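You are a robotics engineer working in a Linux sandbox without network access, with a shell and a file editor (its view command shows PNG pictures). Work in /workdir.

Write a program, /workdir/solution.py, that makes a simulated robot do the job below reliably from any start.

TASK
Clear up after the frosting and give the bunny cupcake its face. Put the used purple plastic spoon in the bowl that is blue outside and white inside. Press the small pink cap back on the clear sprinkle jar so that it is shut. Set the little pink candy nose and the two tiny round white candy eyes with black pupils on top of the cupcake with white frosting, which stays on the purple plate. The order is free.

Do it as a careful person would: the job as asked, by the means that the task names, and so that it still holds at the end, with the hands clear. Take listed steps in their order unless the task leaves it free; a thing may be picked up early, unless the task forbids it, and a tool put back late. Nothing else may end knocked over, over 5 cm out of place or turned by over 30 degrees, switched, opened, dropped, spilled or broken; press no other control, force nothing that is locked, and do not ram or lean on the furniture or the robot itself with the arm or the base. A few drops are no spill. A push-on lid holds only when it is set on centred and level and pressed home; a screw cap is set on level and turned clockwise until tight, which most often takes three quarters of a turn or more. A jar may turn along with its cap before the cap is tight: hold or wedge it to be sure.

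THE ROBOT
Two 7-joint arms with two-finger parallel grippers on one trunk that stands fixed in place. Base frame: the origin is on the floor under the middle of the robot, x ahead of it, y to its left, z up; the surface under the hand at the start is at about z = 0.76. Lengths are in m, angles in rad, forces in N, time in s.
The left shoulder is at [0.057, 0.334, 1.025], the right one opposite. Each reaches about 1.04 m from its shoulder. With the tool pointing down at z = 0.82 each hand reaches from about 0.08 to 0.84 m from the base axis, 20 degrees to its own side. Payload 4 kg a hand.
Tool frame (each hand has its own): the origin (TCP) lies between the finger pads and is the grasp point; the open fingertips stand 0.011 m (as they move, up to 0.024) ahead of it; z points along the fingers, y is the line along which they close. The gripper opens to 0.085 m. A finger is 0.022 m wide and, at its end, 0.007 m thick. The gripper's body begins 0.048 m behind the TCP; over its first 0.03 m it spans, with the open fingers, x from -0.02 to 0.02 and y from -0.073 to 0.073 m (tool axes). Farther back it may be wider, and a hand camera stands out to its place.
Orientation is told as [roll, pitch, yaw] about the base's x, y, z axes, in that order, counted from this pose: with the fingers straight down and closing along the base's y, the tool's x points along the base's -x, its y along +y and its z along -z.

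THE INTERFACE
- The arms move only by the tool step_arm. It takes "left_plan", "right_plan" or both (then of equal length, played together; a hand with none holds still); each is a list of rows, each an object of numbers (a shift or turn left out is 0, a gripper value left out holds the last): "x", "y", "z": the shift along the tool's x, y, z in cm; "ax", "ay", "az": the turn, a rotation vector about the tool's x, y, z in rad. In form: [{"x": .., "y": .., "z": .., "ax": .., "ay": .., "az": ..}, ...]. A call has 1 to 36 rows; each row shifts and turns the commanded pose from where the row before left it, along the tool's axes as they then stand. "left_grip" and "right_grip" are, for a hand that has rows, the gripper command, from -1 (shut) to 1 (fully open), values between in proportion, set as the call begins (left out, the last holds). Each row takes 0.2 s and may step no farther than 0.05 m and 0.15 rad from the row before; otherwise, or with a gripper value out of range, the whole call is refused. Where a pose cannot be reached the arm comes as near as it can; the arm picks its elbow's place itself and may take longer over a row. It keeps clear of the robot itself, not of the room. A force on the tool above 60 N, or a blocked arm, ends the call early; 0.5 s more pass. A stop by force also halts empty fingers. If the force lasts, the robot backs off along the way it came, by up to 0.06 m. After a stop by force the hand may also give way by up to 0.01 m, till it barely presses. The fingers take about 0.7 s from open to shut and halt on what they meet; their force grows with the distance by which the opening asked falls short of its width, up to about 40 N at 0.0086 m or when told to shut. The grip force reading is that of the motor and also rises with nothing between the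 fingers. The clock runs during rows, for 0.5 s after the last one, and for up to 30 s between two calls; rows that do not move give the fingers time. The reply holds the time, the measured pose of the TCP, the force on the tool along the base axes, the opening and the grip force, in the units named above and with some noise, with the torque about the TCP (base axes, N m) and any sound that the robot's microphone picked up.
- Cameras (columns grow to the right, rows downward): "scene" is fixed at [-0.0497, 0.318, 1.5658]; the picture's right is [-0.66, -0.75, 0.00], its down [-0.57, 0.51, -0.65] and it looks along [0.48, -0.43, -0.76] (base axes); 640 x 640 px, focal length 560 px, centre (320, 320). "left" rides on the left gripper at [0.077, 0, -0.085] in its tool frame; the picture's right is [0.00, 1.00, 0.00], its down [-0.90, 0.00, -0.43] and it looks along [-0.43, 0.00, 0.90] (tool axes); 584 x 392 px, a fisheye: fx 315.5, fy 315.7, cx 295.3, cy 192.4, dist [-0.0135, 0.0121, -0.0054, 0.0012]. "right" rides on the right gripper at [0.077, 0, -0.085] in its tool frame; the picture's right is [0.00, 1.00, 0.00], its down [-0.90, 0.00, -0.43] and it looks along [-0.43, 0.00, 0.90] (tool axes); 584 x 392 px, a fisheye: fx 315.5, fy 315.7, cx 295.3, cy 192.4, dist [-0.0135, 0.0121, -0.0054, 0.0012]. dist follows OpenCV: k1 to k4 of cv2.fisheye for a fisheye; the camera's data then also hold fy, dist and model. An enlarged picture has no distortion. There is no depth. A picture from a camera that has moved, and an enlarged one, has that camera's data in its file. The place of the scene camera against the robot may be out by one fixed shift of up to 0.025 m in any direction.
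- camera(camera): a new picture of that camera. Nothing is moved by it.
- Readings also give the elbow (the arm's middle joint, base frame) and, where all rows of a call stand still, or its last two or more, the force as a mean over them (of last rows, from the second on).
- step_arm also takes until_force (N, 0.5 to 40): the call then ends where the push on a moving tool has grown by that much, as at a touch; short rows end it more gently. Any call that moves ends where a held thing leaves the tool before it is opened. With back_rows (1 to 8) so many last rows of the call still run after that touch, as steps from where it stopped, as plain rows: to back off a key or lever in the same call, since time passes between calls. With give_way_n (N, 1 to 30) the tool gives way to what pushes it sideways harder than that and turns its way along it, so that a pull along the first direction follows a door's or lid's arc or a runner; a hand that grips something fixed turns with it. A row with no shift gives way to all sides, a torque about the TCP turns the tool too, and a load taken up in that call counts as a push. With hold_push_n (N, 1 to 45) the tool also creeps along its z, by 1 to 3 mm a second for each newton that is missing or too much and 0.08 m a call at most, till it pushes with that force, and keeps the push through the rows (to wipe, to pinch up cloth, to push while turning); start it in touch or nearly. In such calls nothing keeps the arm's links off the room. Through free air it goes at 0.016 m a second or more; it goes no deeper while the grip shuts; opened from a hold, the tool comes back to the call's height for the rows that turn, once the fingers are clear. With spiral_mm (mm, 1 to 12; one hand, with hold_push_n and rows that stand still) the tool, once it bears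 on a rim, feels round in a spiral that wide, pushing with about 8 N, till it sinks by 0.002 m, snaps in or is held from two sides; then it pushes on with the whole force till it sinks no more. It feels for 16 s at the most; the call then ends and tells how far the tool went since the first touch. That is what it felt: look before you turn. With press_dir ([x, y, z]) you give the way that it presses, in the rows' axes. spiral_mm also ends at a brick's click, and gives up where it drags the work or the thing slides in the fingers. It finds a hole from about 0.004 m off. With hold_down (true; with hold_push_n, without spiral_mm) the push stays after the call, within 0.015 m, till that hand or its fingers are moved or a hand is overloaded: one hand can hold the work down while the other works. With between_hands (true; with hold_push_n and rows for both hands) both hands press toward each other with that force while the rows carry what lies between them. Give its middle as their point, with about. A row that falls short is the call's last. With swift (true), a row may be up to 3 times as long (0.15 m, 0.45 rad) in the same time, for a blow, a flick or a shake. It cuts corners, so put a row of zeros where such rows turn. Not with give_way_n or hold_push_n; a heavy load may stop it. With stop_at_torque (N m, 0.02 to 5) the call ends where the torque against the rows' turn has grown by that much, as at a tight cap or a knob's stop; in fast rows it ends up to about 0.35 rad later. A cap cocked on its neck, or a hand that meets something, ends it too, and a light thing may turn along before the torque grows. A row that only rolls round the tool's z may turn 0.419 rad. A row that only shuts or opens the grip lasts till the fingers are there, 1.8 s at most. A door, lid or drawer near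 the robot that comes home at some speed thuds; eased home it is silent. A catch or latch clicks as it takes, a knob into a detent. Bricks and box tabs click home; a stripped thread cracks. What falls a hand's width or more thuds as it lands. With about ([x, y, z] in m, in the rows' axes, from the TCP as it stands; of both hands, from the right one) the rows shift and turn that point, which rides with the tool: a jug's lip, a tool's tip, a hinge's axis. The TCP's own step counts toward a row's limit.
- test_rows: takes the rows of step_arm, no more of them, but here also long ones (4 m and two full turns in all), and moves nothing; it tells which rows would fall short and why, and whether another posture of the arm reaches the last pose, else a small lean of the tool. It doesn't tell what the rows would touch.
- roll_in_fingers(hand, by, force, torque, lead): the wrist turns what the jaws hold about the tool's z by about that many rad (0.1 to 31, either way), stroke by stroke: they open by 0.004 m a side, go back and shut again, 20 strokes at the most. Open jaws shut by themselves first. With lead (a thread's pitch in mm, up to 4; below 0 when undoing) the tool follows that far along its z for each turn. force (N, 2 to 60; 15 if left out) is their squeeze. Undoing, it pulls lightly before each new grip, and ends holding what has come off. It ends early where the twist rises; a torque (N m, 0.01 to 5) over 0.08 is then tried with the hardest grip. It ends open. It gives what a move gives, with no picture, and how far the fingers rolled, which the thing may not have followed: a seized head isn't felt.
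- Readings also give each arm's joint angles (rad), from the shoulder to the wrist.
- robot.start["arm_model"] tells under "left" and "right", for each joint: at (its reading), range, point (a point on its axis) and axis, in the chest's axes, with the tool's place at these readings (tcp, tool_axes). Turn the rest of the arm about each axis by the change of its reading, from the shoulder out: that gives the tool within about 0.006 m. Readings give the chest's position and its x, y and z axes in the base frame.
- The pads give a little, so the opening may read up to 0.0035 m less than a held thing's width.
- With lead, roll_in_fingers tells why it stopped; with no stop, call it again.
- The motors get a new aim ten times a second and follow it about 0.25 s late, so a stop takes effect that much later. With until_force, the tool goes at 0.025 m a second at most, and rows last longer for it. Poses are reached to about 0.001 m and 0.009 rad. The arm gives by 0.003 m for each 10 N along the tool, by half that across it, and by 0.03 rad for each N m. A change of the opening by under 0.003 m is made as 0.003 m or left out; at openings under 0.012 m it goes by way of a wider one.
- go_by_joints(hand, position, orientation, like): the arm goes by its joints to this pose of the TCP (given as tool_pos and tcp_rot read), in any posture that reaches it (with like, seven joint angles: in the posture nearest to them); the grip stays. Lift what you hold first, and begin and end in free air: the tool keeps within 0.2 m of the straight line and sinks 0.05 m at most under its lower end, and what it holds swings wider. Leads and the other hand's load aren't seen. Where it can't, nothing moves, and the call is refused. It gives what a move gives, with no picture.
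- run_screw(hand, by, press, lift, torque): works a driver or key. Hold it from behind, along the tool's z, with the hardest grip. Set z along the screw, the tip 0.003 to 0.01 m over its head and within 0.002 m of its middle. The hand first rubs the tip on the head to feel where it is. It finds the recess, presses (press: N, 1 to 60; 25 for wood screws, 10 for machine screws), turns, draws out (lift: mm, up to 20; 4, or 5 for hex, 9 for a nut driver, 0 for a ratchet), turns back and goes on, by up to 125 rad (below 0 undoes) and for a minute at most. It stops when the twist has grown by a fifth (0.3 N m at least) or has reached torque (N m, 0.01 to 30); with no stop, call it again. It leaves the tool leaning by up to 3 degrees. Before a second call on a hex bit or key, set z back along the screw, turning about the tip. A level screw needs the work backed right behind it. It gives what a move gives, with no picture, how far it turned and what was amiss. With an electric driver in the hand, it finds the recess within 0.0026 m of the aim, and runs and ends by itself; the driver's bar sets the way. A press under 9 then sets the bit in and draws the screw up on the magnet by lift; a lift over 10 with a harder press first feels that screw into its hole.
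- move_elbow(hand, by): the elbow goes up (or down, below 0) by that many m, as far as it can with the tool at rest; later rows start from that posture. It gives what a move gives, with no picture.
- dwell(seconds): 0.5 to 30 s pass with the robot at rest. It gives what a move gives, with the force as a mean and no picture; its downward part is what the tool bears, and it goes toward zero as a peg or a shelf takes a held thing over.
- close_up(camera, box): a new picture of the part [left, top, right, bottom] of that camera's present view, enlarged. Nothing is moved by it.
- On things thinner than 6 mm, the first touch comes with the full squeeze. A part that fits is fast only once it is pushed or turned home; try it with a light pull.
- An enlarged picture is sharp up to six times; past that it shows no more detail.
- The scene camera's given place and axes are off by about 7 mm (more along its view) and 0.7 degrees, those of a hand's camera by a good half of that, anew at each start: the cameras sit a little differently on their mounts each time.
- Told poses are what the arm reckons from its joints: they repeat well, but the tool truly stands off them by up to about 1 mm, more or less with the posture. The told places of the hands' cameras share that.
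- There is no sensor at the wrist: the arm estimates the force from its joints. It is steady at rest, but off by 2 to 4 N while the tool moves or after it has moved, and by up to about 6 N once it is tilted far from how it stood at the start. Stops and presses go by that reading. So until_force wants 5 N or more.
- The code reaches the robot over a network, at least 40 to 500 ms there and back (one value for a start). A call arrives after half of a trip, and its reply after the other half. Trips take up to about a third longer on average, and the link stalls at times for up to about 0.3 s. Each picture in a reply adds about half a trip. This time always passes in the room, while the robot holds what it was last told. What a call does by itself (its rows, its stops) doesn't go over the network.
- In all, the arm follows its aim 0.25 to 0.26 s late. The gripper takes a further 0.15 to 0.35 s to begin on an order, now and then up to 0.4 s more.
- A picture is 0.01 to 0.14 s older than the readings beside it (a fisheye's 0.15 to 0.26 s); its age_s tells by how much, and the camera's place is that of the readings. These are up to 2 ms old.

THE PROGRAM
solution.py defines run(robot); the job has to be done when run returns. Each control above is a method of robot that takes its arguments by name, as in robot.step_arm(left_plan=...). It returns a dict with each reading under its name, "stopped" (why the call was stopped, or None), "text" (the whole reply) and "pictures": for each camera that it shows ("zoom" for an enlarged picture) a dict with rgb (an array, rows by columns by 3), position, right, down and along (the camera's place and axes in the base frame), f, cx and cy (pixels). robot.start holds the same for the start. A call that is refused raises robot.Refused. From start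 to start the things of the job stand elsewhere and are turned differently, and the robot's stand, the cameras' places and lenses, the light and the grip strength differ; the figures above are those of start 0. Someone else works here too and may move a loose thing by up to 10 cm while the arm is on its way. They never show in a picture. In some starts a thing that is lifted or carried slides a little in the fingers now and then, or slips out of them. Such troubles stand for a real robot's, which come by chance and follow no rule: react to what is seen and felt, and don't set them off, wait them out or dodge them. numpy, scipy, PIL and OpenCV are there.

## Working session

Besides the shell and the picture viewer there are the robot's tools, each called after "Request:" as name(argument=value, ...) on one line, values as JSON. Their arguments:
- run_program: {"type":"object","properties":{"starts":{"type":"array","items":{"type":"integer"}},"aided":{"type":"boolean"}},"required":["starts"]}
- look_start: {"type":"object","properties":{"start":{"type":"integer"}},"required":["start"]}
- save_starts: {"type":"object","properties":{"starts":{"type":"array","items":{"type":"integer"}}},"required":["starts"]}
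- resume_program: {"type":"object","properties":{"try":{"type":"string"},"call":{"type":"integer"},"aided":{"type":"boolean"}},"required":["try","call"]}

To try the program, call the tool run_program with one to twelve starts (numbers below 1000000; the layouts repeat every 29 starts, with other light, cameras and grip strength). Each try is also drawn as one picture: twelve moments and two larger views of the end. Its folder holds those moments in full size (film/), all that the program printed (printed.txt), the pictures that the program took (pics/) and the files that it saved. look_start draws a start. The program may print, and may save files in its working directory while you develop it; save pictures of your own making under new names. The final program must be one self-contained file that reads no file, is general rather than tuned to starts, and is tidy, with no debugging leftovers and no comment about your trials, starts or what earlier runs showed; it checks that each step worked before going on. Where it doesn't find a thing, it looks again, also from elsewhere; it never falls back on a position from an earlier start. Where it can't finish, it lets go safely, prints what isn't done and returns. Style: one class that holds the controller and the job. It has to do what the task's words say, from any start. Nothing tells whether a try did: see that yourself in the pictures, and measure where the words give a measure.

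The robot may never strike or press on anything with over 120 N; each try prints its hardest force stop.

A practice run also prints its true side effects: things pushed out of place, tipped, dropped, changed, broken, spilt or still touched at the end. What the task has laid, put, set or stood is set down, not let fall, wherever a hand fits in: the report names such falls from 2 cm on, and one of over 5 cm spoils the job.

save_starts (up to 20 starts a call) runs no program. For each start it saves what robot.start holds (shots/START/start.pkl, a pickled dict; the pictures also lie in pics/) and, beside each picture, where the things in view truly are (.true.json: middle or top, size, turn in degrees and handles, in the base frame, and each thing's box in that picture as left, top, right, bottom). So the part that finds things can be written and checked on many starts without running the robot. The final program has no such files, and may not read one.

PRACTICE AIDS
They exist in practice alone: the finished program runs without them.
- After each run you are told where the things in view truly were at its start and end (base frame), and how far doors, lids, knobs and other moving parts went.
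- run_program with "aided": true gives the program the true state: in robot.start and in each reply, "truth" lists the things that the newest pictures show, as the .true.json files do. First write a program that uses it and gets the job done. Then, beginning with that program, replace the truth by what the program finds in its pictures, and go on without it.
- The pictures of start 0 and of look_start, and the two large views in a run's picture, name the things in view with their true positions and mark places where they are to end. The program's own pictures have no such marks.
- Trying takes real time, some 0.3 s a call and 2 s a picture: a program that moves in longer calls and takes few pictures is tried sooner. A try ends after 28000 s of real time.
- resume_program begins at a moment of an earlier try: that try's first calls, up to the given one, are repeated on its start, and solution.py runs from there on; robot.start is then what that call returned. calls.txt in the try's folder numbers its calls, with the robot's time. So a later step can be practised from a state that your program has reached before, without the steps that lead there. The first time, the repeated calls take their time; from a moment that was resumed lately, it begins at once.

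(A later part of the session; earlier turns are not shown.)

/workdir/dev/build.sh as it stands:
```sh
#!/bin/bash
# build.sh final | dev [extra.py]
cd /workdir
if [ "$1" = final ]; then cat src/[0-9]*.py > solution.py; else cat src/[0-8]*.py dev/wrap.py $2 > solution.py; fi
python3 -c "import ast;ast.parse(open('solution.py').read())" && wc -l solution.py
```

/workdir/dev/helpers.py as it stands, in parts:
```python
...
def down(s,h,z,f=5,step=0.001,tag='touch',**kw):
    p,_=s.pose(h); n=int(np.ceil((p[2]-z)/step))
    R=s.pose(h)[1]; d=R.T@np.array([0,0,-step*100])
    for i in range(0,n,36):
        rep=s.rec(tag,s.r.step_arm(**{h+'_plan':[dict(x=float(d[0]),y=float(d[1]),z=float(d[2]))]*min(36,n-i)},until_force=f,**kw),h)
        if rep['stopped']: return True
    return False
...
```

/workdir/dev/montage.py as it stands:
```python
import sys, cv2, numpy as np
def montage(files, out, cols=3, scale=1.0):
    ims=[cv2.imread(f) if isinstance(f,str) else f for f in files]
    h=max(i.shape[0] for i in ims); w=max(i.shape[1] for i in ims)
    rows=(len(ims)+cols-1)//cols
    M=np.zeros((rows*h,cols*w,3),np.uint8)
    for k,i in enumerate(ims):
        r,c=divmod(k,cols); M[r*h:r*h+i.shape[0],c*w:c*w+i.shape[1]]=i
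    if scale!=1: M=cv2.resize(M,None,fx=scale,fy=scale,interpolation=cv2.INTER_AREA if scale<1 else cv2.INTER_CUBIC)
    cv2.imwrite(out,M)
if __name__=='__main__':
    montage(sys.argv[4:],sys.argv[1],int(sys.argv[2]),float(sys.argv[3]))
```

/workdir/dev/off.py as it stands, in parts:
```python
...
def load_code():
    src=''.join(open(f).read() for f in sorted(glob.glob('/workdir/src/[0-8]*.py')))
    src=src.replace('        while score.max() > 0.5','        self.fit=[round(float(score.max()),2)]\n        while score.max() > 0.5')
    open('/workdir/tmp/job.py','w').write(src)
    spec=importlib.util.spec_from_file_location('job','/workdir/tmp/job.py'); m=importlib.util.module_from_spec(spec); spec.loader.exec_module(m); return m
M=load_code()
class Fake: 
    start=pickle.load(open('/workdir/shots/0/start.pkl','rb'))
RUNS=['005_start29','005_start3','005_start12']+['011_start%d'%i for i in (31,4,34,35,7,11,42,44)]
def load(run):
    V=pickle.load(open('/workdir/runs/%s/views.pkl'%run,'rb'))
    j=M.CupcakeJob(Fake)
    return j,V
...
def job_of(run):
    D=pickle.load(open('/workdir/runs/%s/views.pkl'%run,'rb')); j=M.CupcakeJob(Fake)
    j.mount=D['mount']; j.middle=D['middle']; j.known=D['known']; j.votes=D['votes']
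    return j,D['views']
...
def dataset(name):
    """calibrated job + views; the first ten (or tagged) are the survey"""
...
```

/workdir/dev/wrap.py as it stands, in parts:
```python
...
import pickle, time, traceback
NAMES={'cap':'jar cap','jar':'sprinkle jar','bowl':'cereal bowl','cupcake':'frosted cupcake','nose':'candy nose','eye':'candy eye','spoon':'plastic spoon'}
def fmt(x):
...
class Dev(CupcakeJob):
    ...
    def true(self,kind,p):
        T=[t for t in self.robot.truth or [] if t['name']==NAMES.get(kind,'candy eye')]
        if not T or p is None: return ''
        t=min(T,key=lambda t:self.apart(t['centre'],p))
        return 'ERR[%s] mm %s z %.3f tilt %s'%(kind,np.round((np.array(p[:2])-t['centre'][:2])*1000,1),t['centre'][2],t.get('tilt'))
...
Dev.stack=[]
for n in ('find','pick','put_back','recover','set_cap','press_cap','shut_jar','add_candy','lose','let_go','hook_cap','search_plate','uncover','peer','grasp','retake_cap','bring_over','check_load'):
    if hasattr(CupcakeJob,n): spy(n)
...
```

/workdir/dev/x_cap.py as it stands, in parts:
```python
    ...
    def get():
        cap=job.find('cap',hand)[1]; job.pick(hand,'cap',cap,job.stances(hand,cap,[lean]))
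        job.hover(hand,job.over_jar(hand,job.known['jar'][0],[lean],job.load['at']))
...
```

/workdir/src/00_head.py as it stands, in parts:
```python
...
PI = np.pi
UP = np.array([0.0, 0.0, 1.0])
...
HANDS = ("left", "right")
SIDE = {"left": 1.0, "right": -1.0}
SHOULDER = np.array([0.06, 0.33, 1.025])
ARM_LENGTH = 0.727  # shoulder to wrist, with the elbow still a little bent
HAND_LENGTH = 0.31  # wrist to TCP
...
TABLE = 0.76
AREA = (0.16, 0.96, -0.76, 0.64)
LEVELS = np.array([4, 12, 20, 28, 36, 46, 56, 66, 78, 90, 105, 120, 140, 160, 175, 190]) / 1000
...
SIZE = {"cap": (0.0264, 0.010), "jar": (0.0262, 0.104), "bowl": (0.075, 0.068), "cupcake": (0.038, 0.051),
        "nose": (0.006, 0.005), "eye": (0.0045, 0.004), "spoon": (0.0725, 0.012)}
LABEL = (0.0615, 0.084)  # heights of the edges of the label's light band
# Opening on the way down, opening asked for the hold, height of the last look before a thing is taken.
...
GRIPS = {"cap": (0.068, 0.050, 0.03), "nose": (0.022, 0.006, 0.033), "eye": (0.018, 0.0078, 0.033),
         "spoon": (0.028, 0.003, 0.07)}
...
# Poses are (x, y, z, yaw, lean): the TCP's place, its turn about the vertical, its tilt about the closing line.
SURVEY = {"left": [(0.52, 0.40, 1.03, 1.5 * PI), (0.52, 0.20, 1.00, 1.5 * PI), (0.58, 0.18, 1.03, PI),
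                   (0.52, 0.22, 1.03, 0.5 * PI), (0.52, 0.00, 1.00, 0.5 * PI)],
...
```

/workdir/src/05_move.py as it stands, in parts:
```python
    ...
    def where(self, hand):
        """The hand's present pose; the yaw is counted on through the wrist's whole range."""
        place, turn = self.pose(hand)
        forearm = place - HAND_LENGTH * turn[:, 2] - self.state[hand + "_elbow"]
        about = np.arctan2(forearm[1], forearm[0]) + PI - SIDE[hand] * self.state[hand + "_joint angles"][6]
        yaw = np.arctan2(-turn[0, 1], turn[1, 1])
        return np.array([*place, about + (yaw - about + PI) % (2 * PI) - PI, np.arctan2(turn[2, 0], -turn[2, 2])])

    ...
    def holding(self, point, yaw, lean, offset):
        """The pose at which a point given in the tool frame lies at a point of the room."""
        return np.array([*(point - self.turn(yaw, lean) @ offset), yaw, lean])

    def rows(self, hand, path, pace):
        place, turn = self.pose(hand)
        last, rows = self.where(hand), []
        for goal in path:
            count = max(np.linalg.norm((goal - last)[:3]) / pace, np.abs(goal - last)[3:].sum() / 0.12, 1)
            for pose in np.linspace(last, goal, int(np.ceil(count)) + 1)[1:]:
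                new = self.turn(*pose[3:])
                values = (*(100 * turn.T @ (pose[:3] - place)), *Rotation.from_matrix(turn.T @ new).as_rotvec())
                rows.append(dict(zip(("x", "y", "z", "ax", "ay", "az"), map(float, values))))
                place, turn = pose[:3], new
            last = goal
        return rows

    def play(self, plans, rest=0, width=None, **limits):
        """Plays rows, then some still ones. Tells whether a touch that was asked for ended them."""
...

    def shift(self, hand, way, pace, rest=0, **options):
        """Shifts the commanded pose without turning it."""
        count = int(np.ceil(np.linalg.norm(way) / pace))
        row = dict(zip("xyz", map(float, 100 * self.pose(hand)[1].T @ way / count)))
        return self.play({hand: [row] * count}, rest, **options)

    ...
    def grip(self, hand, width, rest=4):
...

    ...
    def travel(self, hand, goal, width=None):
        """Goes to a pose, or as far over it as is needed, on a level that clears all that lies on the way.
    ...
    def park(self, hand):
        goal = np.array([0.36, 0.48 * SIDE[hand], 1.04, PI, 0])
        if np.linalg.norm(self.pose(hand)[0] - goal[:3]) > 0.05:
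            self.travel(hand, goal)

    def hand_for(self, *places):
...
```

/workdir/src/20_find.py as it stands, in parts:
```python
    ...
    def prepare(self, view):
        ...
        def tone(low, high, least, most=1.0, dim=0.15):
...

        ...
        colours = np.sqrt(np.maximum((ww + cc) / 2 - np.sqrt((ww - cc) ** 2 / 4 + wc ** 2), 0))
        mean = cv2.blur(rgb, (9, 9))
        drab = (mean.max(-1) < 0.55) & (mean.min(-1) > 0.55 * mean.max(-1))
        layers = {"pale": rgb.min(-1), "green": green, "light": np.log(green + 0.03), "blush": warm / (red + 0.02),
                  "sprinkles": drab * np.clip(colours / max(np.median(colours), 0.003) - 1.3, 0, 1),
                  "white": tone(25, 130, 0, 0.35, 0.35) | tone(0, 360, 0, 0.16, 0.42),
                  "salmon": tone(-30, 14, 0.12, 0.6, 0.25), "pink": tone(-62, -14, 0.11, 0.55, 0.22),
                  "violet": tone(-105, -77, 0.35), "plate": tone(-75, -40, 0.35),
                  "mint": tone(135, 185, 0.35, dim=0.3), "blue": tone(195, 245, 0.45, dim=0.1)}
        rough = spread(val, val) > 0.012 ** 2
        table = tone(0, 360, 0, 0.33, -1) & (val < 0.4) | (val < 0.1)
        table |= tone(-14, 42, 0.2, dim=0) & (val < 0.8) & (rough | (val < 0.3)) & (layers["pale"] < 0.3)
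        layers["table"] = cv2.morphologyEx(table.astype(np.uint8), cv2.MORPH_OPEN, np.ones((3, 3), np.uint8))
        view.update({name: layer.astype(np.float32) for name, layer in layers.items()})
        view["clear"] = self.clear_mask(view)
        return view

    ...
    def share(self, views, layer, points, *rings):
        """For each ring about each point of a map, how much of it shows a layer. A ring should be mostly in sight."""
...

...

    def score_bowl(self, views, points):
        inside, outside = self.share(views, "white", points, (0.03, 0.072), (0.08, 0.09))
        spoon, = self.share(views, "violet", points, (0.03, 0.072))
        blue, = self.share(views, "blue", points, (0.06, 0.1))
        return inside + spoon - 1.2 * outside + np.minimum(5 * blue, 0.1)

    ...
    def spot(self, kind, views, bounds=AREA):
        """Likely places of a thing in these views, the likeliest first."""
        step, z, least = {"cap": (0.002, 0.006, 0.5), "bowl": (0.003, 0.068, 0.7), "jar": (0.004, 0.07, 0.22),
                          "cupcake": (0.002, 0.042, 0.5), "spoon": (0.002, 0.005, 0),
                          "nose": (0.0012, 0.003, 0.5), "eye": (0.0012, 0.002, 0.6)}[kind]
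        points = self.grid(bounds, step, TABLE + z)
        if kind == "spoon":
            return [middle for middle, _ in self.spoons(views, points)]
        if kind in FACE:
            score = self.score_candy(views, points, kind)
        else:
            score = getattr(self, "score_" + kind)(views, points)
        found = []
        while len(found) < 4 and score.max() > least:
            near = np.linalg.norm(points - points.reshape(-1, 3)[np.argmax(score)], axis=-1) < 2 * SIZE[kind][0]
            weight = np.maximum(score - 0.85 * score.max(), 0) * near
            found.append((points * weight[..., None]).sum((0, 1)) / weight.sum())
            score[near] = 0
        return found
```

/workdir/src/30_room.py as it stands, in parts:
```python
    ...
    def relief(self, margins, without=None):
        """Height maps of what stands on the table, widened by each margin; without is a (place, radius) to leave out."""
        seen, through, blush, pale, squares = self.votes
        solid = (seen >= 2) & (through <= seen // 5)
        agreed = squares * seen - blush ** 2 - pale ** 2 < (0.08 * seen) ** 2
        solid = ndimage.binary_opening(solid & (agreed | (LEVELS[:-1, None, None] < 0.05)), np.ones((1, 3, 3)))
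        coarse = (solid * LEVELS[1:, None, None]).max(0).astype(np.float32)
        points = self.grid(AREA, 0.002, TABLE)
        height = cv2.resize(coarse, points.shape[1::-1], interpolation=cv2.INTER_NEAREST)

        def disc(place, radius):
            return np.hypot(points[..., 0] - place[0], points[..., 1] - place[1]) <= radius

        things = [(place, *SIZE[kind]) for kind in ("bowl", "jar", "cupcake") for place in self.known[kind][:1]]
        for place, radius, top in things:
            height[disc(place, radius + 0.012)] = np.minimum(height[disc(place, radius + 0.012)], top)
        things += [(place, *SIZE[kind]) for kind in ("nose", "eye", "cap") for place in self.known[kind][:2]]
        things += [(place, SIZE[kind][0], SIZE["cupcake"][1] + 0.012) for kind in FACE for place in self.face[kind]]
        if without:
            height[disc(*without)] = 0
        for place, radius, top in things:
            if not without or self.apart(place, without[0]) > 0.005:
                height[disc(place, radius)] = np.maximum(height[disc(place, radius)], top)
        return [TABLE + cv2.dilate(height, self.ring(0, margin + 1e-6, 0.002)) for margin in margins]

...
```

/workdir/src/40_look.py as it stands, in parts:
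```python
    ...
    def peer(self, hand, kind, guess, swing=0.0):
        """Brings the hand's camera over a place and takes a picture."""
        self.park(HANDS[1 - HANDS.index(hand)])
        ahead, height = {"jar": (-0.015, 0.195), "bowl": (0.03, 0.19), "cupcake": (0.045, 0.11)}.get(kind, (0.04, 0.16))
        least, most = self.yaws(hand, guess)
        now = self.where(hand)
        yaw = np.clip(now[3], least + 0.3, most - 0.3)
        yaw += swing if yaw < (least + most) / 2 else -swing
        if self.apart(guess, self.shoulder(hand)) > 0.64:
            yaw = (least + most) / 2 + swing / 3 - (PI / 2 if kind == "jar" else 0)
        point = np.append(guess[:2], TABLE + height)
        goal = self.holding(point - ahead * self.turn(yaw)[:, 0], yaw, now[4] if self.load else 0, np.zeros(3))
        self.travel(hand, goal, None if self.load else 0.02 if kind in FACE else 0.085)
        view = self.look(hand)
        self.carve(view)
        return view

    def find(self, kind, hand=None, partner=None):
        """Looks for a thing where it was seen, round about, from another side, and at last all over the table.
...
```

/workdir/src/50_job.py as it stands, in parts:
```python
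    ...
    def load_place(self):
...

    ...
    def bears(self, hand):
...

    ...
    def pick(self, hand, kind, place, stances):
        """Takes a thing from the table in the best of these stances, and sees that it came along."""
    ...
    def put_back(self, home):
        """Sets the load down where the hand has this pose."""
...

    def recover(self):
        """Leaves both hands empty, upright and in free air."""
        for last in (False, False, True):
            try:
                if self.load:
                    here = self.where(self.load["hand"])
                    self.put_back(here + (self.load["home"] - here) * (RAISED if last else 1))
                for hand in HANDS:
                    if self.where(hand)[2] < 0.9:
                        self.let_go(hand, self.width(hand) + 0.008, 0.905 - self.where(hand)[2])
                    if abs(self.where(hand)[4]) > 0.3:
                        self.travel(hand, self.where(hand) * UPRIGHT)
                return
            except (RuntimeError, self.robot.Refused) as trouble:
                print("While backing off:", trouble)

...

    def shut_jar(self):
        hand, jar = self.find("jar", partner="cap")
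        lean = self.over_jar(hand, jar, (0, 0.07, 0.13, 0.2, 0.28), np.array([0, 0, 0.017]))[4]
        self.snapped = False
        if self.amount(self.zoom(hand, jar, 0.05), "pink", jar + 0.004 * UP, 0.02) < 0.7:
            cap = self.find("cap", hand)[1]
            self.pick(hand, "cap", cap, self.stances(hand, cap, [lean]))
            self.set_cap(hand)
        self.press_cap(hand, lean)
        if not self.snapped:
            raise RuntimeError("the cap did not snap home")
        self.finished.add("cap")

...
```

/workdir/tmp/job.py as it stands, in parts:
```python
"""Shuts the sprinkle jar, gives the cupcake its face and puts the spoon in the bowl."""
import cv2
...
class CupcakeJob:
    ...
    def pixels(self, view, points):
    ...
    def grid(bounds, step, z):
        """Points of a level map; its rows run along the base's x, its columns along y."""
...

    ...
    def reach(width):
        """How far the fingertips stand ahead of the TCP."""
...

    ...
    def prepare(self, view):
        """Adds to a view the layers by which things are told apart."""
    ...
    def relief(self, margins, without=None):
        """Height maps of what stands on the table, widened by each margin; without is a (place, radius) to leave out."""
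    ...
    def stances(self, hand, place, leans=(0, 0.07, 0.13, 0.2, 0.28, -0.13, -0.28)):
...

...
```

View /workdir/tmp/m1.png

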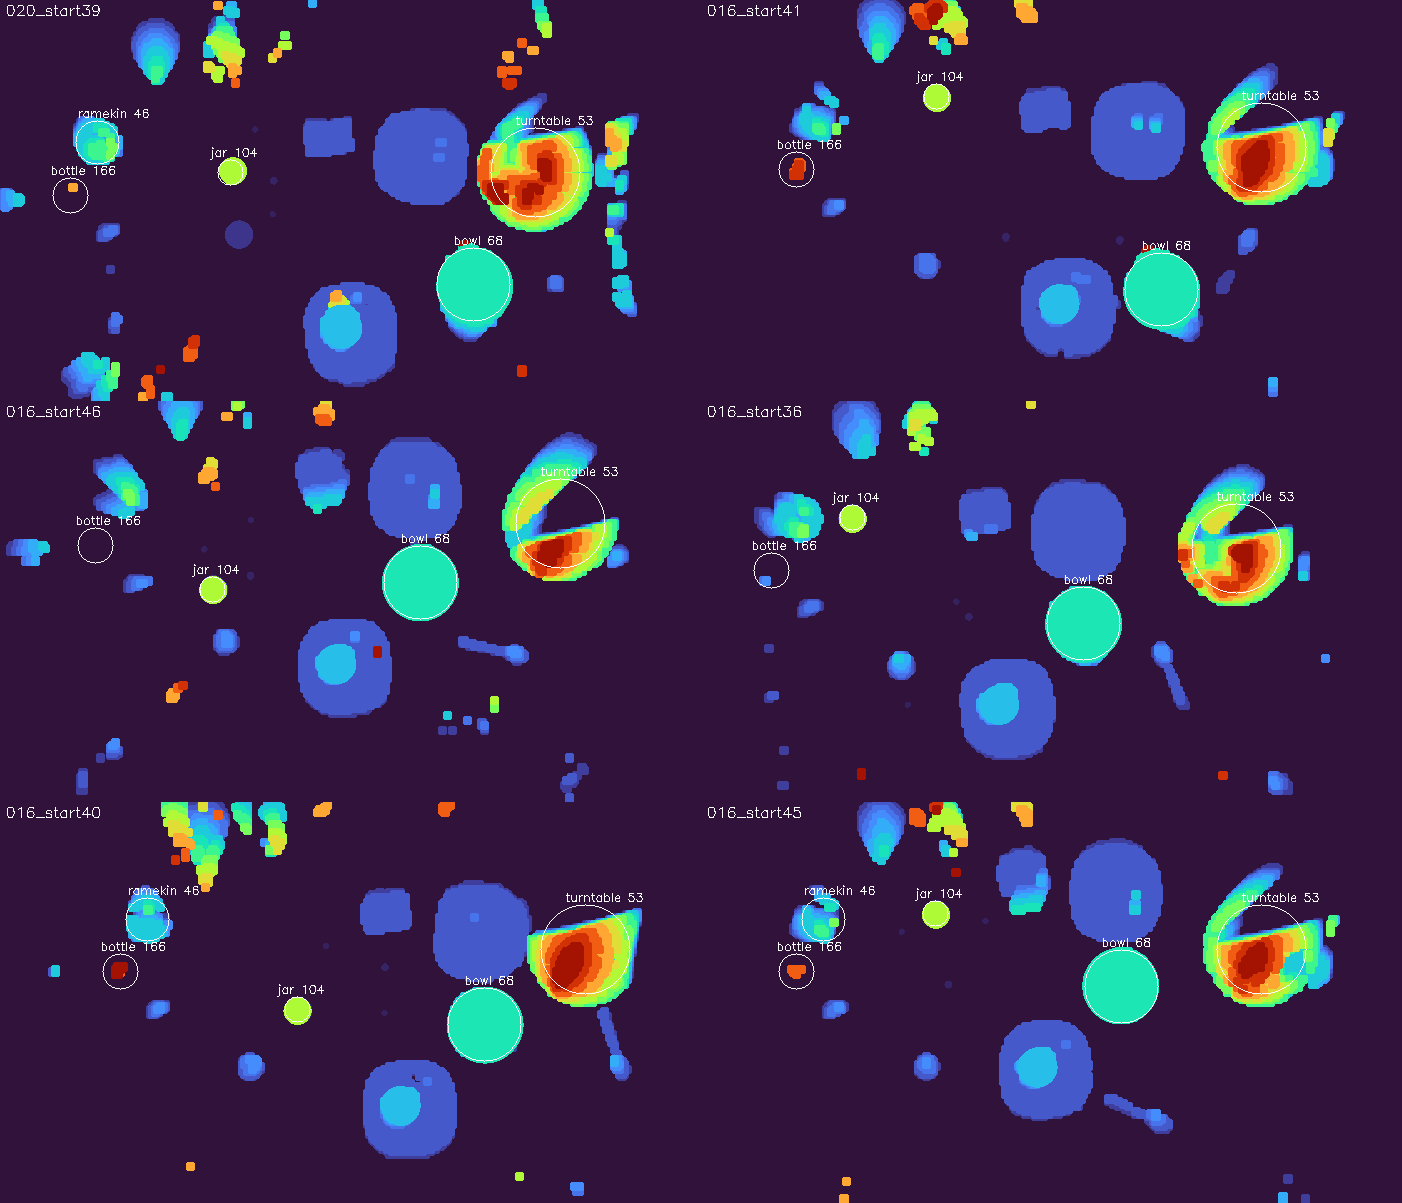

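```bash
cd /workdir/dev; cat > t_bot.py <<'EOF'
from off import *
import json,os
for s in sorted(int(x) for x in os.listdir('/workdir/shots')):
    T={}
    for f in glob.glob('/workdir/shots/%d/pics/*.true.json'%s):
        d=json.load(open(f)); d=d if isinstance(d,list) else d.get('things',d)
        for t in d: T[(t['name'],round(t['centre'][0],2),round(t['centre'][1],2))]=t
    B=[t for k,t in T.items() if k[0]=='golden syrup bottle']
    if not B: print(s,'no bottle'); continue
    b=np.array(B[0]['centre'][:2])
    print(s,b,sorted([(round(float(np.linalg.norm(b-t['centre'][:2])),3),k[0].split()[-1]) for k,t in T.items() if k[0] in('jar cap','sprinkle jar','candy nose','candy eye')])[:3])
ims=[]
for r in sys.argv[1:]:
    j,V=job_of(r); j.gain=pickle.load(open('/workdir/runs/%s/views.pkl'%r,'rb'))['gain']
    b=[t for v in V[:10] for t in v['truth'] if t['name']=='golden syrup bottle'][0]['centre']
    row=[]
    for i in (0,2,4,6):
        v=j.prepare(V[i]); im=v['rgb'].copy()
        p=j.pixels(v,np.array(b)).astype(int); x0=int(np.clip(p[0]-110,0,584-220)); y0=int(np.clip(p[1]-110,0,392-220))
        a=im[y0:y0+220,x0:x0+220]; t=(v['table'][y0:y0+220,x0:x0+220,None]*np.array([255,255,255])).astype(np.uint8)
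        row+=[a,t[::2,::2].repeat(2,0)]
    ims.append(np.hstack(row))
cv2.imwrite('/workdir/tmp/m1.png',np.vstack(ims)[...,::-1])
EOF
python3 t_bot.py 020_start39 016_start41 016_start46 016_start36
```

```text
0 [0.57 0.5 ] [(0.322, 'cap'), (0.333, 'nose'), (0.398, 'jar')]
1 [0.62 0.4 ] [(0.24, 'eye'), (0.249, 'nose'), (0.322, 'cap')]
2 [0.62 0.4 ] [(0.266, 'jar'), (0.322, 'cap'), (0.664, 'nose')]
3 no bottle
4 [0.57 0.45] [(0.201, 'jar'), (0.206, 'eye'), (0.246, 'nose')]
5 [0.62 0.5 ] [(0.182, 'jar'), (0.322, 'cap'), (0.396, 'eye')]
6 [0.62 0.45] [(0.233, 'jar'), (0.322, 'cap'), (0.562, 'nose')]
7 [0.62 0.5 ] [(0.194, 'jar'), (0.322, 'cap'), (0.404, 'nose')]
8 [0.62 0.4 ] [(0.123, 'jar'), (0.241, 'eye'), (0.274, 'nose')]
9 no bottle
10 no bottle
11 no bottle
12 no bottle
13 [0.57 0.4 ] [(0.218, 'eye'), (0.239, 'eye'), (0.322, 'cap')]
14 [0.62 0.5 ] [(0.157, 'jar'), (0.322, 'cap'), (0.492, 'nose')]
15 [0.62 0.45] [(0.239, 'jar'), (0.322, 'cap'), (0.385, 'nose')]
16 [0.62 0.45] [(0.226, 'eye'), (0.303, 'jar'), (0.306, 'nose')]
17 [0.67 0.45] [(0.25, 'jar'), (0.314, 'nose'), (0.322, 'cap')]
18 [0.62 0.45] [(0.322, 'cap'), (0.337, 'jar'), (0.454, 'eye')]
```

View /workdir/tmp/m1.png

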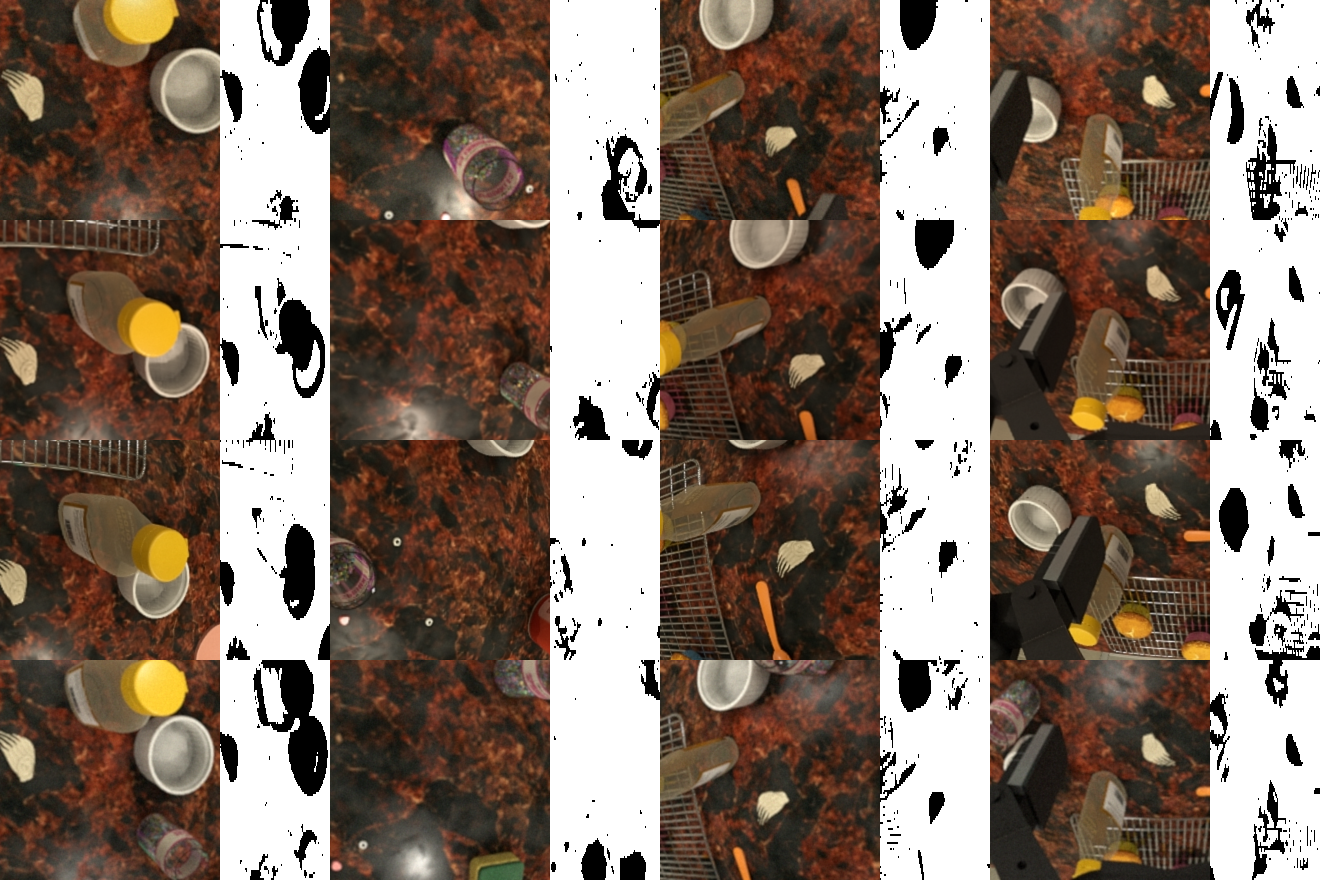

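```bash
cd /workdir/dev; cat > t_all.py <<'EOF'
from off import *
for r in sys.argv[1:]:
    j,V=job_of(r); T={}
    for v in V:
        for t in v['truth'] or []:
            T.setdefault((t['name'],round(t['centre'][0],1),round(t['centre'][1],1)),t)
    print(r,[(k[0],t['centre'][:2],t.get('size')) for k,t in T.items() if not any(w in k[0] for w in('whisker','ear','eye','nose','cap','spoon','plate','cereal','sprinkle','lid'))])
ims=[]
for r in sys.argv[1:]:
    j,V=job_of(r); ims.append(np.hstack([V[i]['rgb'] for i in (4,2)]))
cv2.imwrite('/workdir/tmp/m1.png',np.vstack(ims)[...,::-1])
EOF
python3 t_all.py 016_start41 016_start40
```

```text
016_start41 [('frosted cupcake', [0.352, -0.075], None), ('golden syrup bottle', [0.62, 0.45], [0.072, 0.046, 0.166]), ('sponge', [0.735, -0.049], None), ('plain cupcake in a yellow case', [0.609, 0.601], None), ('turntable platter', [0.665, -0.48], None), ('cake turntable', [0.665, -0.48], [0.182, 0.182, 0.053]), ('frosting tub', [0.9, 0.15], [0.092, 0.092, 0.092]), ('ramekin', [0.725, 0.395], [0.09, 0.088, 0.046]), ('plain cupcake in a blue case', [0.39, 0.605], None)]
016_start40 [('frosted cupcake', [0.352, -0.16], None), ('golden syrup bottle', [0.62, 0.4], [0.072, 0.046, 0.166]), ('plain cupcake in a yellow case', [0.609, 0.551], None), ('plain cupcake in a blue case', [0.39, 0.555], None), ('cooling rack', [0.5, 0.59], [0.4, 0.26, 0.018]), ('plain cupcake in a pink case', [0.499, 0.63], None), ('ramekin', [0.725, 0.345], [0.09, 0.088, 0.046]), ('turntable platter', [0.665, -0.53], None), ('sponge', [0.735, -0.134], None), ('cake turntable', [0.665, -0.53], [0.182, 0.182, 0.053]), ('frosting tub', [0.9, 0.1], [0.092, 0.092, 0.092])]
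```

View /workdir/tmp/m1.png

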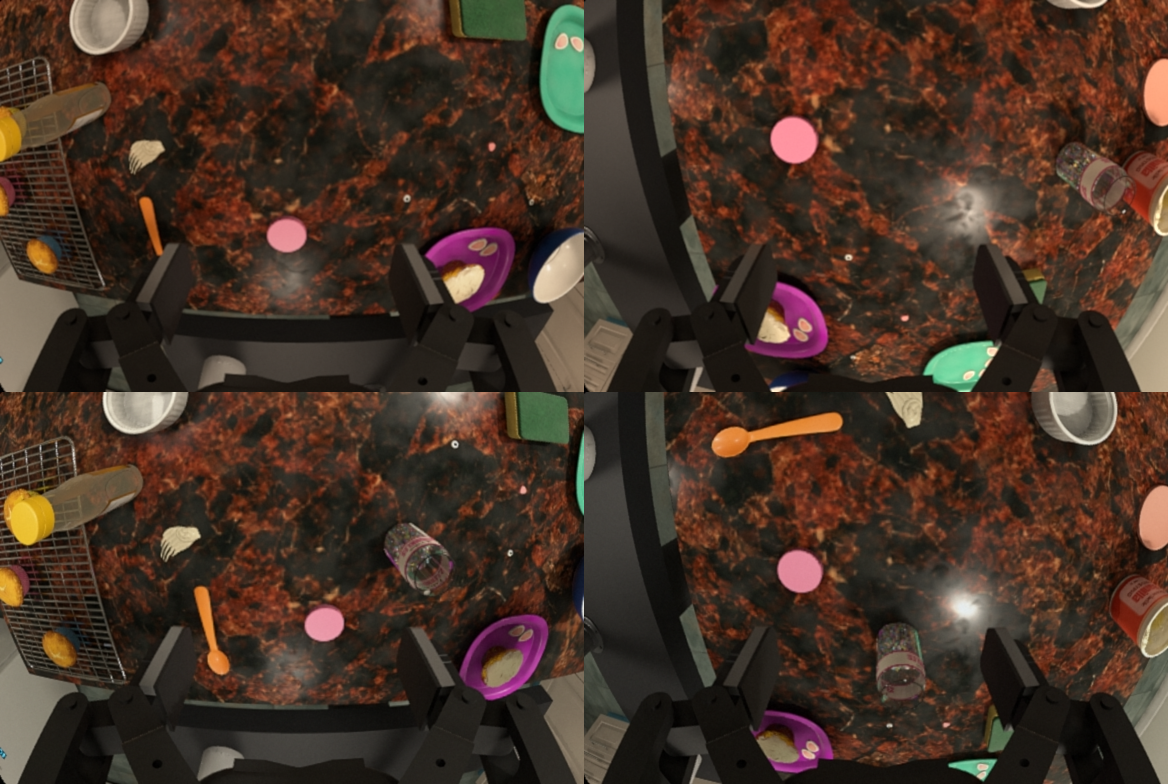

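```bash
cd /workdir/dev; python3 - <<'EOF'
def sub(p,old,new):
    p='/workdir/src/'+p; s=open(p).read(); assert s.count(old)==1,(p,old,s.count(old)); open(p,'w').write(s.replace(old,new))
sub('30_room.py',"""        coarse = (solid * LEVELS[1:, None, None]).max(0).astype(np.float32)
""","""        tops = (solid * LEVELS[1:, None, None]).astype(np.float32)
        coarse = np.maximum(tops[LEVELS[1:] < 0.05].max(0), ndimage.grey_opening(tops.max(0), 6))  # glints seem tall and thin
""")
sub('30_room.py',"""        things += [(place, *SIZE[kind]) for kind in ("nose", "eye", "cap") for place in self.known[kind][:2]]
""","""        things += [(place, *SIZE[kind]) for kind in ("nose", "eye", "cap", "bottle") for place in self.known[kind][:2]]
""")
sub('00_head.py',""""spoon": (0.0725, 0.012)}
LABEL""",""""spoon": (0.0725, 0.012), "bottle": (0.038, 0.172)}
LABEL""")
sub('20_find.py',""""mint": tone(135, 185, 0.35, dim=0.3), "blue": tone(195, 245, 0.45, dim=0.1)}""",""""mint": tone(135, 185, 0.35, dim=0.3), "blue": tone(195, 245, 0.45, dim=0.1),
                  "yellow": tone(36, 62, 0.55, dim=0.4)}""")
sub('20_find.py',"""    def score_bowl(self""","""    def score_bottle(self, views, points):
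        \"\"\"The lid of the syrup bottle, which stands in the way and is too clear to show in the height map.\"\"\"
        inside, outside = self.share(views, "yellow", points, (0, 0.015), (0.028, 0.036))
        return inside - outside

    def score_bowl(self""")
sub('20_find.py',""""cupcake": (0.002, 0.042, 0.5), "spoon": (0.002, 0.005, 0),""",""""cupcake": (0.002, 0.042, 0.5), "spoon": (0.002, 0.005, 0), "bottle": (0.003, 0.162, 0.6),""")
EOF
cat > t_bot2.py <<'EOF'
from off import *
for r in sys.argv[1:]:
    j,S,V=dataset(r); S=[j.prepare(v) for v in S]
    b=[t for v in V for t in v['truth'] or [] if t['name']=='golden syrup bottle']
    P=j.grid(M.AREA,0.003,0.76+0.162); sc=j.score_bottle(S,P)
    out=[]
    for k in range(3):
        p=P.reshape(-1,3)[np.argmax(sc)]; out.append((np.round(p[:2],3).tolist(),round(float(sc.max()),2))); sc[np.linalg.norm(P-p,axis=-1)<0.076]=0
    print(r,b[0]['centre'][:2] if b else None,out)
EOF
python3 t_bot2.py $(cat runs.txt)
```

```text
013_start1 [0.62, 0.4] [([0.622, 0.401], 0.92), ([0.58, 0.515], 0.63), ([0.433, 0.515], 0.43)]
013_start29 [0.57, 0.5] [([0.577, 0.494], 0.65), ([0.619, 0.056], 0.13), ([0.724, 0.224], 0.12)]
013_start4 [0.57, 0.45] [([0.571, 0.446], 0.96), ([0.73, 0.194], 0.12), ([0.46, 0.455], 0.11)]
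013_start13 [0.57, 0.4] [([0.568, 0.407], 0.88), ([0.397, 0.524], 0.79), ([0.55, 0.515], 0.34)]
015_start2 [0.62, 0.4] [([0.622, 0.404], 0.91), ([0.58, 0.512], 0.52), ([0.436, 0.512], 0.34)]
015_start9 [0.67, 0.45] [([0.673, 0.449], 0.97), ([0.523, 0.446], 0.13), ([0.673, -0.034], 0.05)]
015_start13 [0.57, 0.4] [([0.568, 0.407], 0.88), ([0.397, 0.524], 0.82), ([0.55, 0.515], 0.36)]
015_start29 [0.57, 0.5] [([0.574, 0.491], 0.65), ([0.619, 0.056], 0.15), ([0.724, 0.227], 0.13)]
016_start39 [0.57, 0.5] [([0.574, 0.491], 0.75), ([0.46, 0.488], 0.09), ([0.742, 0.17], 0.07)]
016_start30 [0.62, 0.4] [([0.619, 0.407], 0.82), ([0.58, 0.509], 0.48), ([0.439, 0.512], 0.41)]
016_start4 [0.57, 0.45] [([0.571, 0.446], 0.96), ([0.631, 0.032], 0.11), ([0.46, 0.455], 0.1)]
016_start36 [0.62, 0.5] [([0.625, 0.494], 0.97), ([0.616, 0.056], 0.14), ([0.685, -0.121], 0.14)]
016_start40 [0.62, 0.4] [([0.622, 0.404], 0.91), ([0.58, 0.512], 0.55), ([0.436, 0.509], 0.38)]
016_start41 [0.62, 0.45] [([0.622, 0.446], 0.99), ([0.487, 0.452], 0.13), ([0.43, -0.007], 0.06)]
016_start45 [0.62, 0.45] [([0.622, 0.446], 0.99), ([0.49, 0.452], 0.13), ([0.475, -0.154], 0.09)]
016_start46 [0.67, 0.45] [([0.673, 0.446], 0.98), ([0.661, -0.151], 0.14), ([0.523, 0.446], 0.13)]
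017_start39 [0.57, 0.5] [([0.577, 0.494], 0.75), ([0.46, 0.488], 0.08), ([0.739, 0.17], 0.06)]
017_start13 [0.57, 0.4] [([0.568, 0.407], 0.88), ([0.403, 0.518], 0.73), ([0.55, 0.515], 0.34)]
017_start29 [0.57, 0.5] [([0.577, 0.494], 0.63), ([0.619, 0.056], 0.15), ([0.724, 0.227], 0.13)]
```

```bash
cd /workdir/dev; cat > ed.py <<'EOF'
def sub(p,old,new):
    p='/workdir/src/'+p; s=open(p).read(); assert s.count(old)==1,(p,old,s.count(old)); open(p,'w').write(s.replace(old,new))
EOF
python3 - <<'EOF'
from ed import sub
sub('20_find.py','"bottle": (0.003, 0.162, 0.6)','"bottle": (0.003, 0.162, 0.45)')
sub('00_head.py','''SIDE = {"left": 1.0, "right": -1.0}
''','''SIDE = {"left": 1.0, "right": -1.0}
OTHER = {"left": "right", "right": "left"}
''')
sub('00_head.py','''SURVEY = {''','''PARK = {hand: np.array([0.36, 0.48 * SIDE[hand], 1.04, PI, 0]) for hand in HANDS}
SURVEY = {''')
sub('40_look.py','self.park(HANDS[1 - HANDS.index(hand)])','self.park(OTHER[hand])')
sub('05_move.py','''    def rows(self, hand, path, pace):
        place, turn = self.pose(hand)
        last, rows = self.where(hand), []
        for goal in path:
            count = max(np.linalg.norm((goal - last)[:3]) / pace, np.abs(goal - last)[3:].sum() / 0.12, 1)
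            for pose in np.linspace(last, goal, int(np.ceil(count)) + 1)[1:]:
                new = self.turn(*pose[3:])
                values = (*(100 * turn.T @ (pose[:3] - place)), *Rotation.from_matrix(turn.T @ new).as_rotvec())
                rows.append(dict(zip(("x", "y", "z", "ax", "ay", "az"), map(float, values))))
                place, turn = pose[:3], new
            last = goal
        return rows
''','''    def rows_through(self, hand, frames):
        """The rows that lead the TCP through these (place, turn)."""
        rows = []
        for (place, turn), (goal, new) in zip([self.pose(hand), *frames], frames):
            values = (*(100 * turn.T @ (goal - place)), *Rotation.from_matrix(turn.T @ new).as_rotvec())
            rows.append(dict(zip(("x", "y", "z", "ax", "ay", "az"), map(float, values))))
        return rows

    def rows(self, hand, path, pace):
        poses = []
        for last, goal in zip([self.where(hand), *path], path):
            count = max(np.linalg.norm((goal - last)[:3]) / pace, np.abs(goal - last)[3:].sum() / 0.12, 1)
            poses += list(np.linspace(last, goal, int(np.ceil(count)) + 1)[1:])
        return self.rows_through(hand, [(pose[:3], self.turn(*pose[3:])) for pose in poses])
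''')
sub('05_move.py','''    def shift(self''','''    def swivel(self, hand, goal, new, width=None):
        """Goes straight to a place while the hand turns the shortest way to any attitude."""
        place, turn = self.pose(hand)
        spin = Rotation.from_matrix(new @ turn.T).as_rotvec()
        frames = [(place + part * (goal - place), Rotation.from_rotvec(part * spin).as_matrix() @ turn)
                  for part in np.linspace(0, 1, 25)[1:]]
        self.play({hand: self.rows_through(hand, frames)}, 3, width)

    def shift(self''')
sub('05_move.py','''        goal = np.array([0.36, 0.48 * SIDE[hand], 1.04, PI, 0])
        if np.linalg.norm(self.pose(hand)[0] - goal[:3]) > 0.05:
            self.travel(hand, goal)
''','''        if np.linalg.norm(self.where(hand) - PARK[hand]) > 0.05:
            self.travel(hand, PARK[hand])
''')
sub('50_job.py','''    def shut_jar(self):
''','''    def free_place(self):
        """The middle of the widest bare part of the table that both hands reach."""
        points = self.grid(AREA, 0.002, TABLE)
        room = ndimage.distance_transform_edt(self.relief([0.002])[0] < TABLE + 0.002)
        room *= (np.abs(points[..., 0] - 0.47) < 0.11) & (np.abs(points[..., 1]) < 0.22)
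        return points.reshape(-1, 3)[np.argmax(room)]

    def turn_cap_over(self, giver):
        """Passes a cap that lay open side up to the other hand, which takes it by its top and sets it down."""
        taker, at, spot = OTHER[giver], np.array([0, 0, 0.0165]), self.free_place()
        ready = {hand: np.array([0.42, 0.06 * SIDE[hand], 1.02, PI, 0]) for hand in HANDS}
        facing = {hand: Rotation.from_euler("xy", SIDE[hand] * np.array([-PI / 2, -PI / 4])).as_matrix() for hand in HANDS}
        self.travel(giver, ready[giver] + [0, 0, 0, 0, self.where(giver)[4]])
        try:
            self.swivel(giver, ready[giver][:3], facing[giver] @ self.pose(giver)[1])
            self.swivel(taker, ready[taker][:3], facing[taker] @ self.turn(PI), 0.075)
            place, turn = self.pose(taker)
            self.shift(taker, self.load_place() - turn @ at - place, 0.005, rest=3, until_force=8)
            self.grip(taker, GRIPS["cap"][1], rest=6)
            self.load.update(hand=taker, at=at, home=self.holding(spot + 0.005 * UP, PI, 0, at))
            self.grip(giver, 0.075)
        finally:
            self.play({hand: [{"z": -1.0}] * 4 for hand in HANDS})
            for hand in HANDS:
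                self.swivel(hand, PARK[hand][:3] if hand == giver else self.pose(hand)[0], self.turn(PI))
        self.put_back(self.load["home"])

    def shut_jar(self):
''')
sub('50_job.py','''            cap = self.find("cap", hand)[1]
            self.pick(hand, "cap", cap, self.stances(hand, cap, [lean]))
''','''            cap = self.find("cap", hand)[1]
            if self.overturned:
                self.pick(hand, "cap", cap, self.stances(hand, cap))
                self.turn_cap_over(hand)
                cap = self.find("cap", hand)[1]
            self.pick(hand, "cap", cap, self.stances(hand, cap, [lean]))
''')
EOF
sed -i "s/'retake_cap',/'turn_cap_over','swivel',/" wrap.py
cat x_cap.py; sed -n 40,70p ../runs/020_start39/calls.txt; ./lg.sh 020_start39 "^#4[0-9]|^#5[0-9]|^!!" 200
```

```text
def MAIN(job):
    r=job.robot
    out=open('cap.txt','w')
    def say(*a): print(*a,file=out,flush=True)
    job.survey()
    hand,jar=job.find('jar',partner='cap')
    lean=job.over_jar(hand,jar,(0,0.07,0.13,0.2,0.28),np.array([0,0,0.017]))[4]
    def get():
        cap=job.find('cap',hand)[1]; job.pick(hand,'cap',cap,job.stances(hand,cap,[lean]))
        job.hover(hand,job.over_jar(hand,job.known['jar'][0],[lean],job.load['at']))
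    def truth():
        T=r.camera(camera=hand)['truth']; f=lambda n:([t for t in T if t['name']==n] or [None])[0]
        return f('jar cap'),f('sprinkle jar')
    get()
    offs=[(0,0),(1.5,0),(0,1.5),(-1.5,0),(0,-1.5),(1.2,1.2),(-1.2,-1.2),(1.2,-1.2),(-1.2,1.2)]
    for name,off in [('hook',o) for o in offs]:
        try:
            if not(job.sight_jar(hand)): say('no jar'); break
            jar=job.known['jar'][0]+job.turn(job.where(hand)[3])@np.array([*off,0])/1000
            if name=='spiral':
                pose=job.holding(jar+0.008*UP,*job.where(hand)[3:],job.load['at']); job.move(hand,pose,pace=0.005); job.settle(hand,pose)
            yaw=job.where(hand)[3]
            res=job.hook_cap(hand,jar)
            z=job.load_place()[2]; c,j=truth()
            say(name,off,res,'z %.4f'%z,'cap',c['centre'],c['tilt'],'jar',j and (j['centre'],j['tilt']),'SEATED' if c['centre'][2]<0.8635 and c['tilt']<4 else 'no',job.snapped)
            if job.snapped: break
            job.move(hand,job.holding(job.known['jar'][0]+0.02*UP,yaw,lean,job.load['at']),pace=0.004)
            c,j=truth()
            if abs(c['centre'][2]-job.load_place()[2])>0.0018 or c['tilt']>3:
                say('   regrip',c['centre'][2]-job.load_place()[2],c['tilt']); job.put_back(job.load['home']); get()
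        except (RuntimeError,r.Refused) as e:
            say(name,off,'!!',str(e)[:150]); job.recover(); get()
    job.set_cap(hand); job.press_cap(hand,lean); say('snapped',job.snapped); job.park(hand)
40 76.6 s close_up
41 78.6 s step_arm
42 80.5 s step_arm
43 82.3 s step_arm
44 83.6 s step_arm
45 85.8 s step_arm
46 87.3 s step_arm
47 89.2 s step_arm
48 89.2 s camera
49 91.4 s step_arm
50 91.5 s camera
51 96.0 s step_arm
52 98.0 s step_arm
53 98.1 s camera
54 98.2 s close_up
55 104.1 s step_arm
56 106.5 s step_arm
57 106.5 s close_up
58 108.0 s step_arm
59 109.6 s step_arm
60 112.4 s step_arm
61 113.2 s step_arm
62 115.1 s step_arm
63 116.9 s step_arm
64 116.9 s close_up
65 123.0 s step_arm
66 123.0 s close_up
67 128.8 s step_arm
68 132.3 s step_arm
69 134.3 s step_arm
70 136.0 s step_arm
#40 VIEW 18
#41 l t78.6 n6 [0.6098 0.1851 0.8937] F [0.3, 0.6, 1.0] w 0.0528 g17.3
#42 l t80.5 n7 [0.6095 0.1851 0.8870] F [0.1, 0.6, 0.6] w 0.0528 g17.2
#43 l t82.3 n6 [0.6131 0.1818 0.8868] F [-1.5, 1.6, 3.3] w 0.0528 g17.1
#44 l t83.6 n4 [0.6144 0.1805 0.8837] F [-0.3, 1.4, 0.7] w 0.0528 g17.2
#45 l t85.8 n8 [0.6187 0.1752 0.8827] F [-0.7, 2.0, 5.3] w 0.0525 g17.0
#46 l t87.3 n5 [0.6176 0.1772 0.8814] F [-1.2, 2.1, 8.2] w 0.0525 g17.3
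#47 l t89.2 n12 [0.6173 0.1765 0.8805] F [0.1, 0.5, 1.4] w 0.0520 g15.9 stopped in row 7 (left hand): the force on the tool changed by as much as was asked; the commanded pose now li
#49 l t91.4 n8 [0.6148 0.1781 0.8992] F [0.6, -0.9, -0.5] w 0.0520 g15.8
#51 l t96.0 n25 [0.3970 0.2571 0.9474] F [0.5, 0.5, -0.2] w 0.0497 g0.0 heard: thud stopped in row 20 (left hand): the held thing left the tool; the commanded pose is now the measured one
!! RuntimeError stopped in row 20 (left hand): the held thing left the tool; the commanded pose is now the measured one
#52 l t98.0 n7 [0.3702 0.2877 0.9814] F [1.3, 0.4, 0.4] w 0.0853 g0.1
#53 VIEW 19
#54 VIEW 20
#55 l t104.1 n23 [0.4055 0.2686 0.8374] F [0.1, -0.9, 1.2] w 0.0684 g0.1
#56 l t106.5 n9 [0.4058 0.2693 0.8072] F [0.5, 0.0, -0.5] w 0.0684 g0.1
#57 VIEW 21
#58 l t108.0 n4 [0.4053 0.2654 0.7935] F [-0.1, 0.6, 0.2] w 0.0684 g0.1
#59 l t109.6 n5 [0.4044 0.2657 0.7849] F [-0.1, 0.6, 0.1] w 0.0684 g0.0
!! RuntimeError the cap does not sit right in the fingers
!! RuntimeError the cap does not sit right in the fingers
!! RuntimeError the cap does not sit right in the fingers
!! RuntimeError the cap does not sit right in the fingers
!! RuntimeError the cap does not sit right in the fingers
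!! RuntimeError the cap does not sit right in the fingers
!! RuntimeError the cap does not sit right in the fingers
```

```bash
cd /workdir/dev; python3 - <<'EOF'
from ed import sub
sub('50_job.py','''        try:
            self.swivel(giver, ready[giver][:3], facing[giver] @ self.pose(giver)[1])
            self.swivel(taker, ready[taker][:3], facing[taker] @ self.turn(PI), 0.075)
            place, turn = self.pose(taker)
            self.shift(taker, self.load_place() - turn @ at - place, 0.005, rest=3, until_force=8)
            self.grip(taker, GRIPS["cap"][1], rest=6)
            self.load.update(hand=taker, at=at, home=self.holding(spot + 0.005 * UP, PI, 0, at))
            self.grip(giver, 0.075)
        finally:
            self.play({hand: [{"z": -1.0}] * 4 for hand in HANDS})
            for hand in HANDS:
                self.swivel(hand, PARK[hand][:3] if hand == giver else self.pose(hand)[0], self.turn(PI))
        self.put_back(self.load["home"])
''','''        self.swivel(giver, ready[giver][:3], facing[giver] @ self.pose(giver)[1])
        self.swivel(taker, ready[taker][:3], facing[taker] @ self.turn(PI), 0.075)
        place, turn = self.pose(taker)
        self.shift(taker, self.load_place() - turn @ at - place, 0.005, rest=3)
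        self.grip(taker, GRIPS["cap"][1], rest=6)
        if not self.bears(taker):
            raise RuntimeError("the other hand did not get hold of the cap")
        self.load.update(hand=taker, at=at, home=self.holding(spot + 0.005 * UP, PI, 0, at))
        self.grip(giver, 0.075)
        self.part_hands()
        self.put_back(self.load["home"])
''')
sub('50_job.py','''    def recover(self):
        """Leaves both hands empty, upright and in free air."""
        for last in (False, False, True):
            try:
''','''    def part_hands(self):
        """Turns hands that face each other downward again; an empty one leaves first."""
        holder = self.load and self.load["hand"]
        for hand in sorted(HANDS, key=lambda hand: hand == holder):
            place, turn = self.pose(hand)
            if abs(turn[2, 1]) > 0.1:
                self.swivel(hand, place if hand == holder else PARK[hand][:3], self.turn(PI))

    def recover(self):
        """Leaves both hands empty, upright and in free air."""
        for last in (False, False, True):
            try:
                self.part_hands()
''')
EOF
cat > x_res.py <<'EOF'
EOF
./build.sh dev
```

```text
1307 solution.py
```

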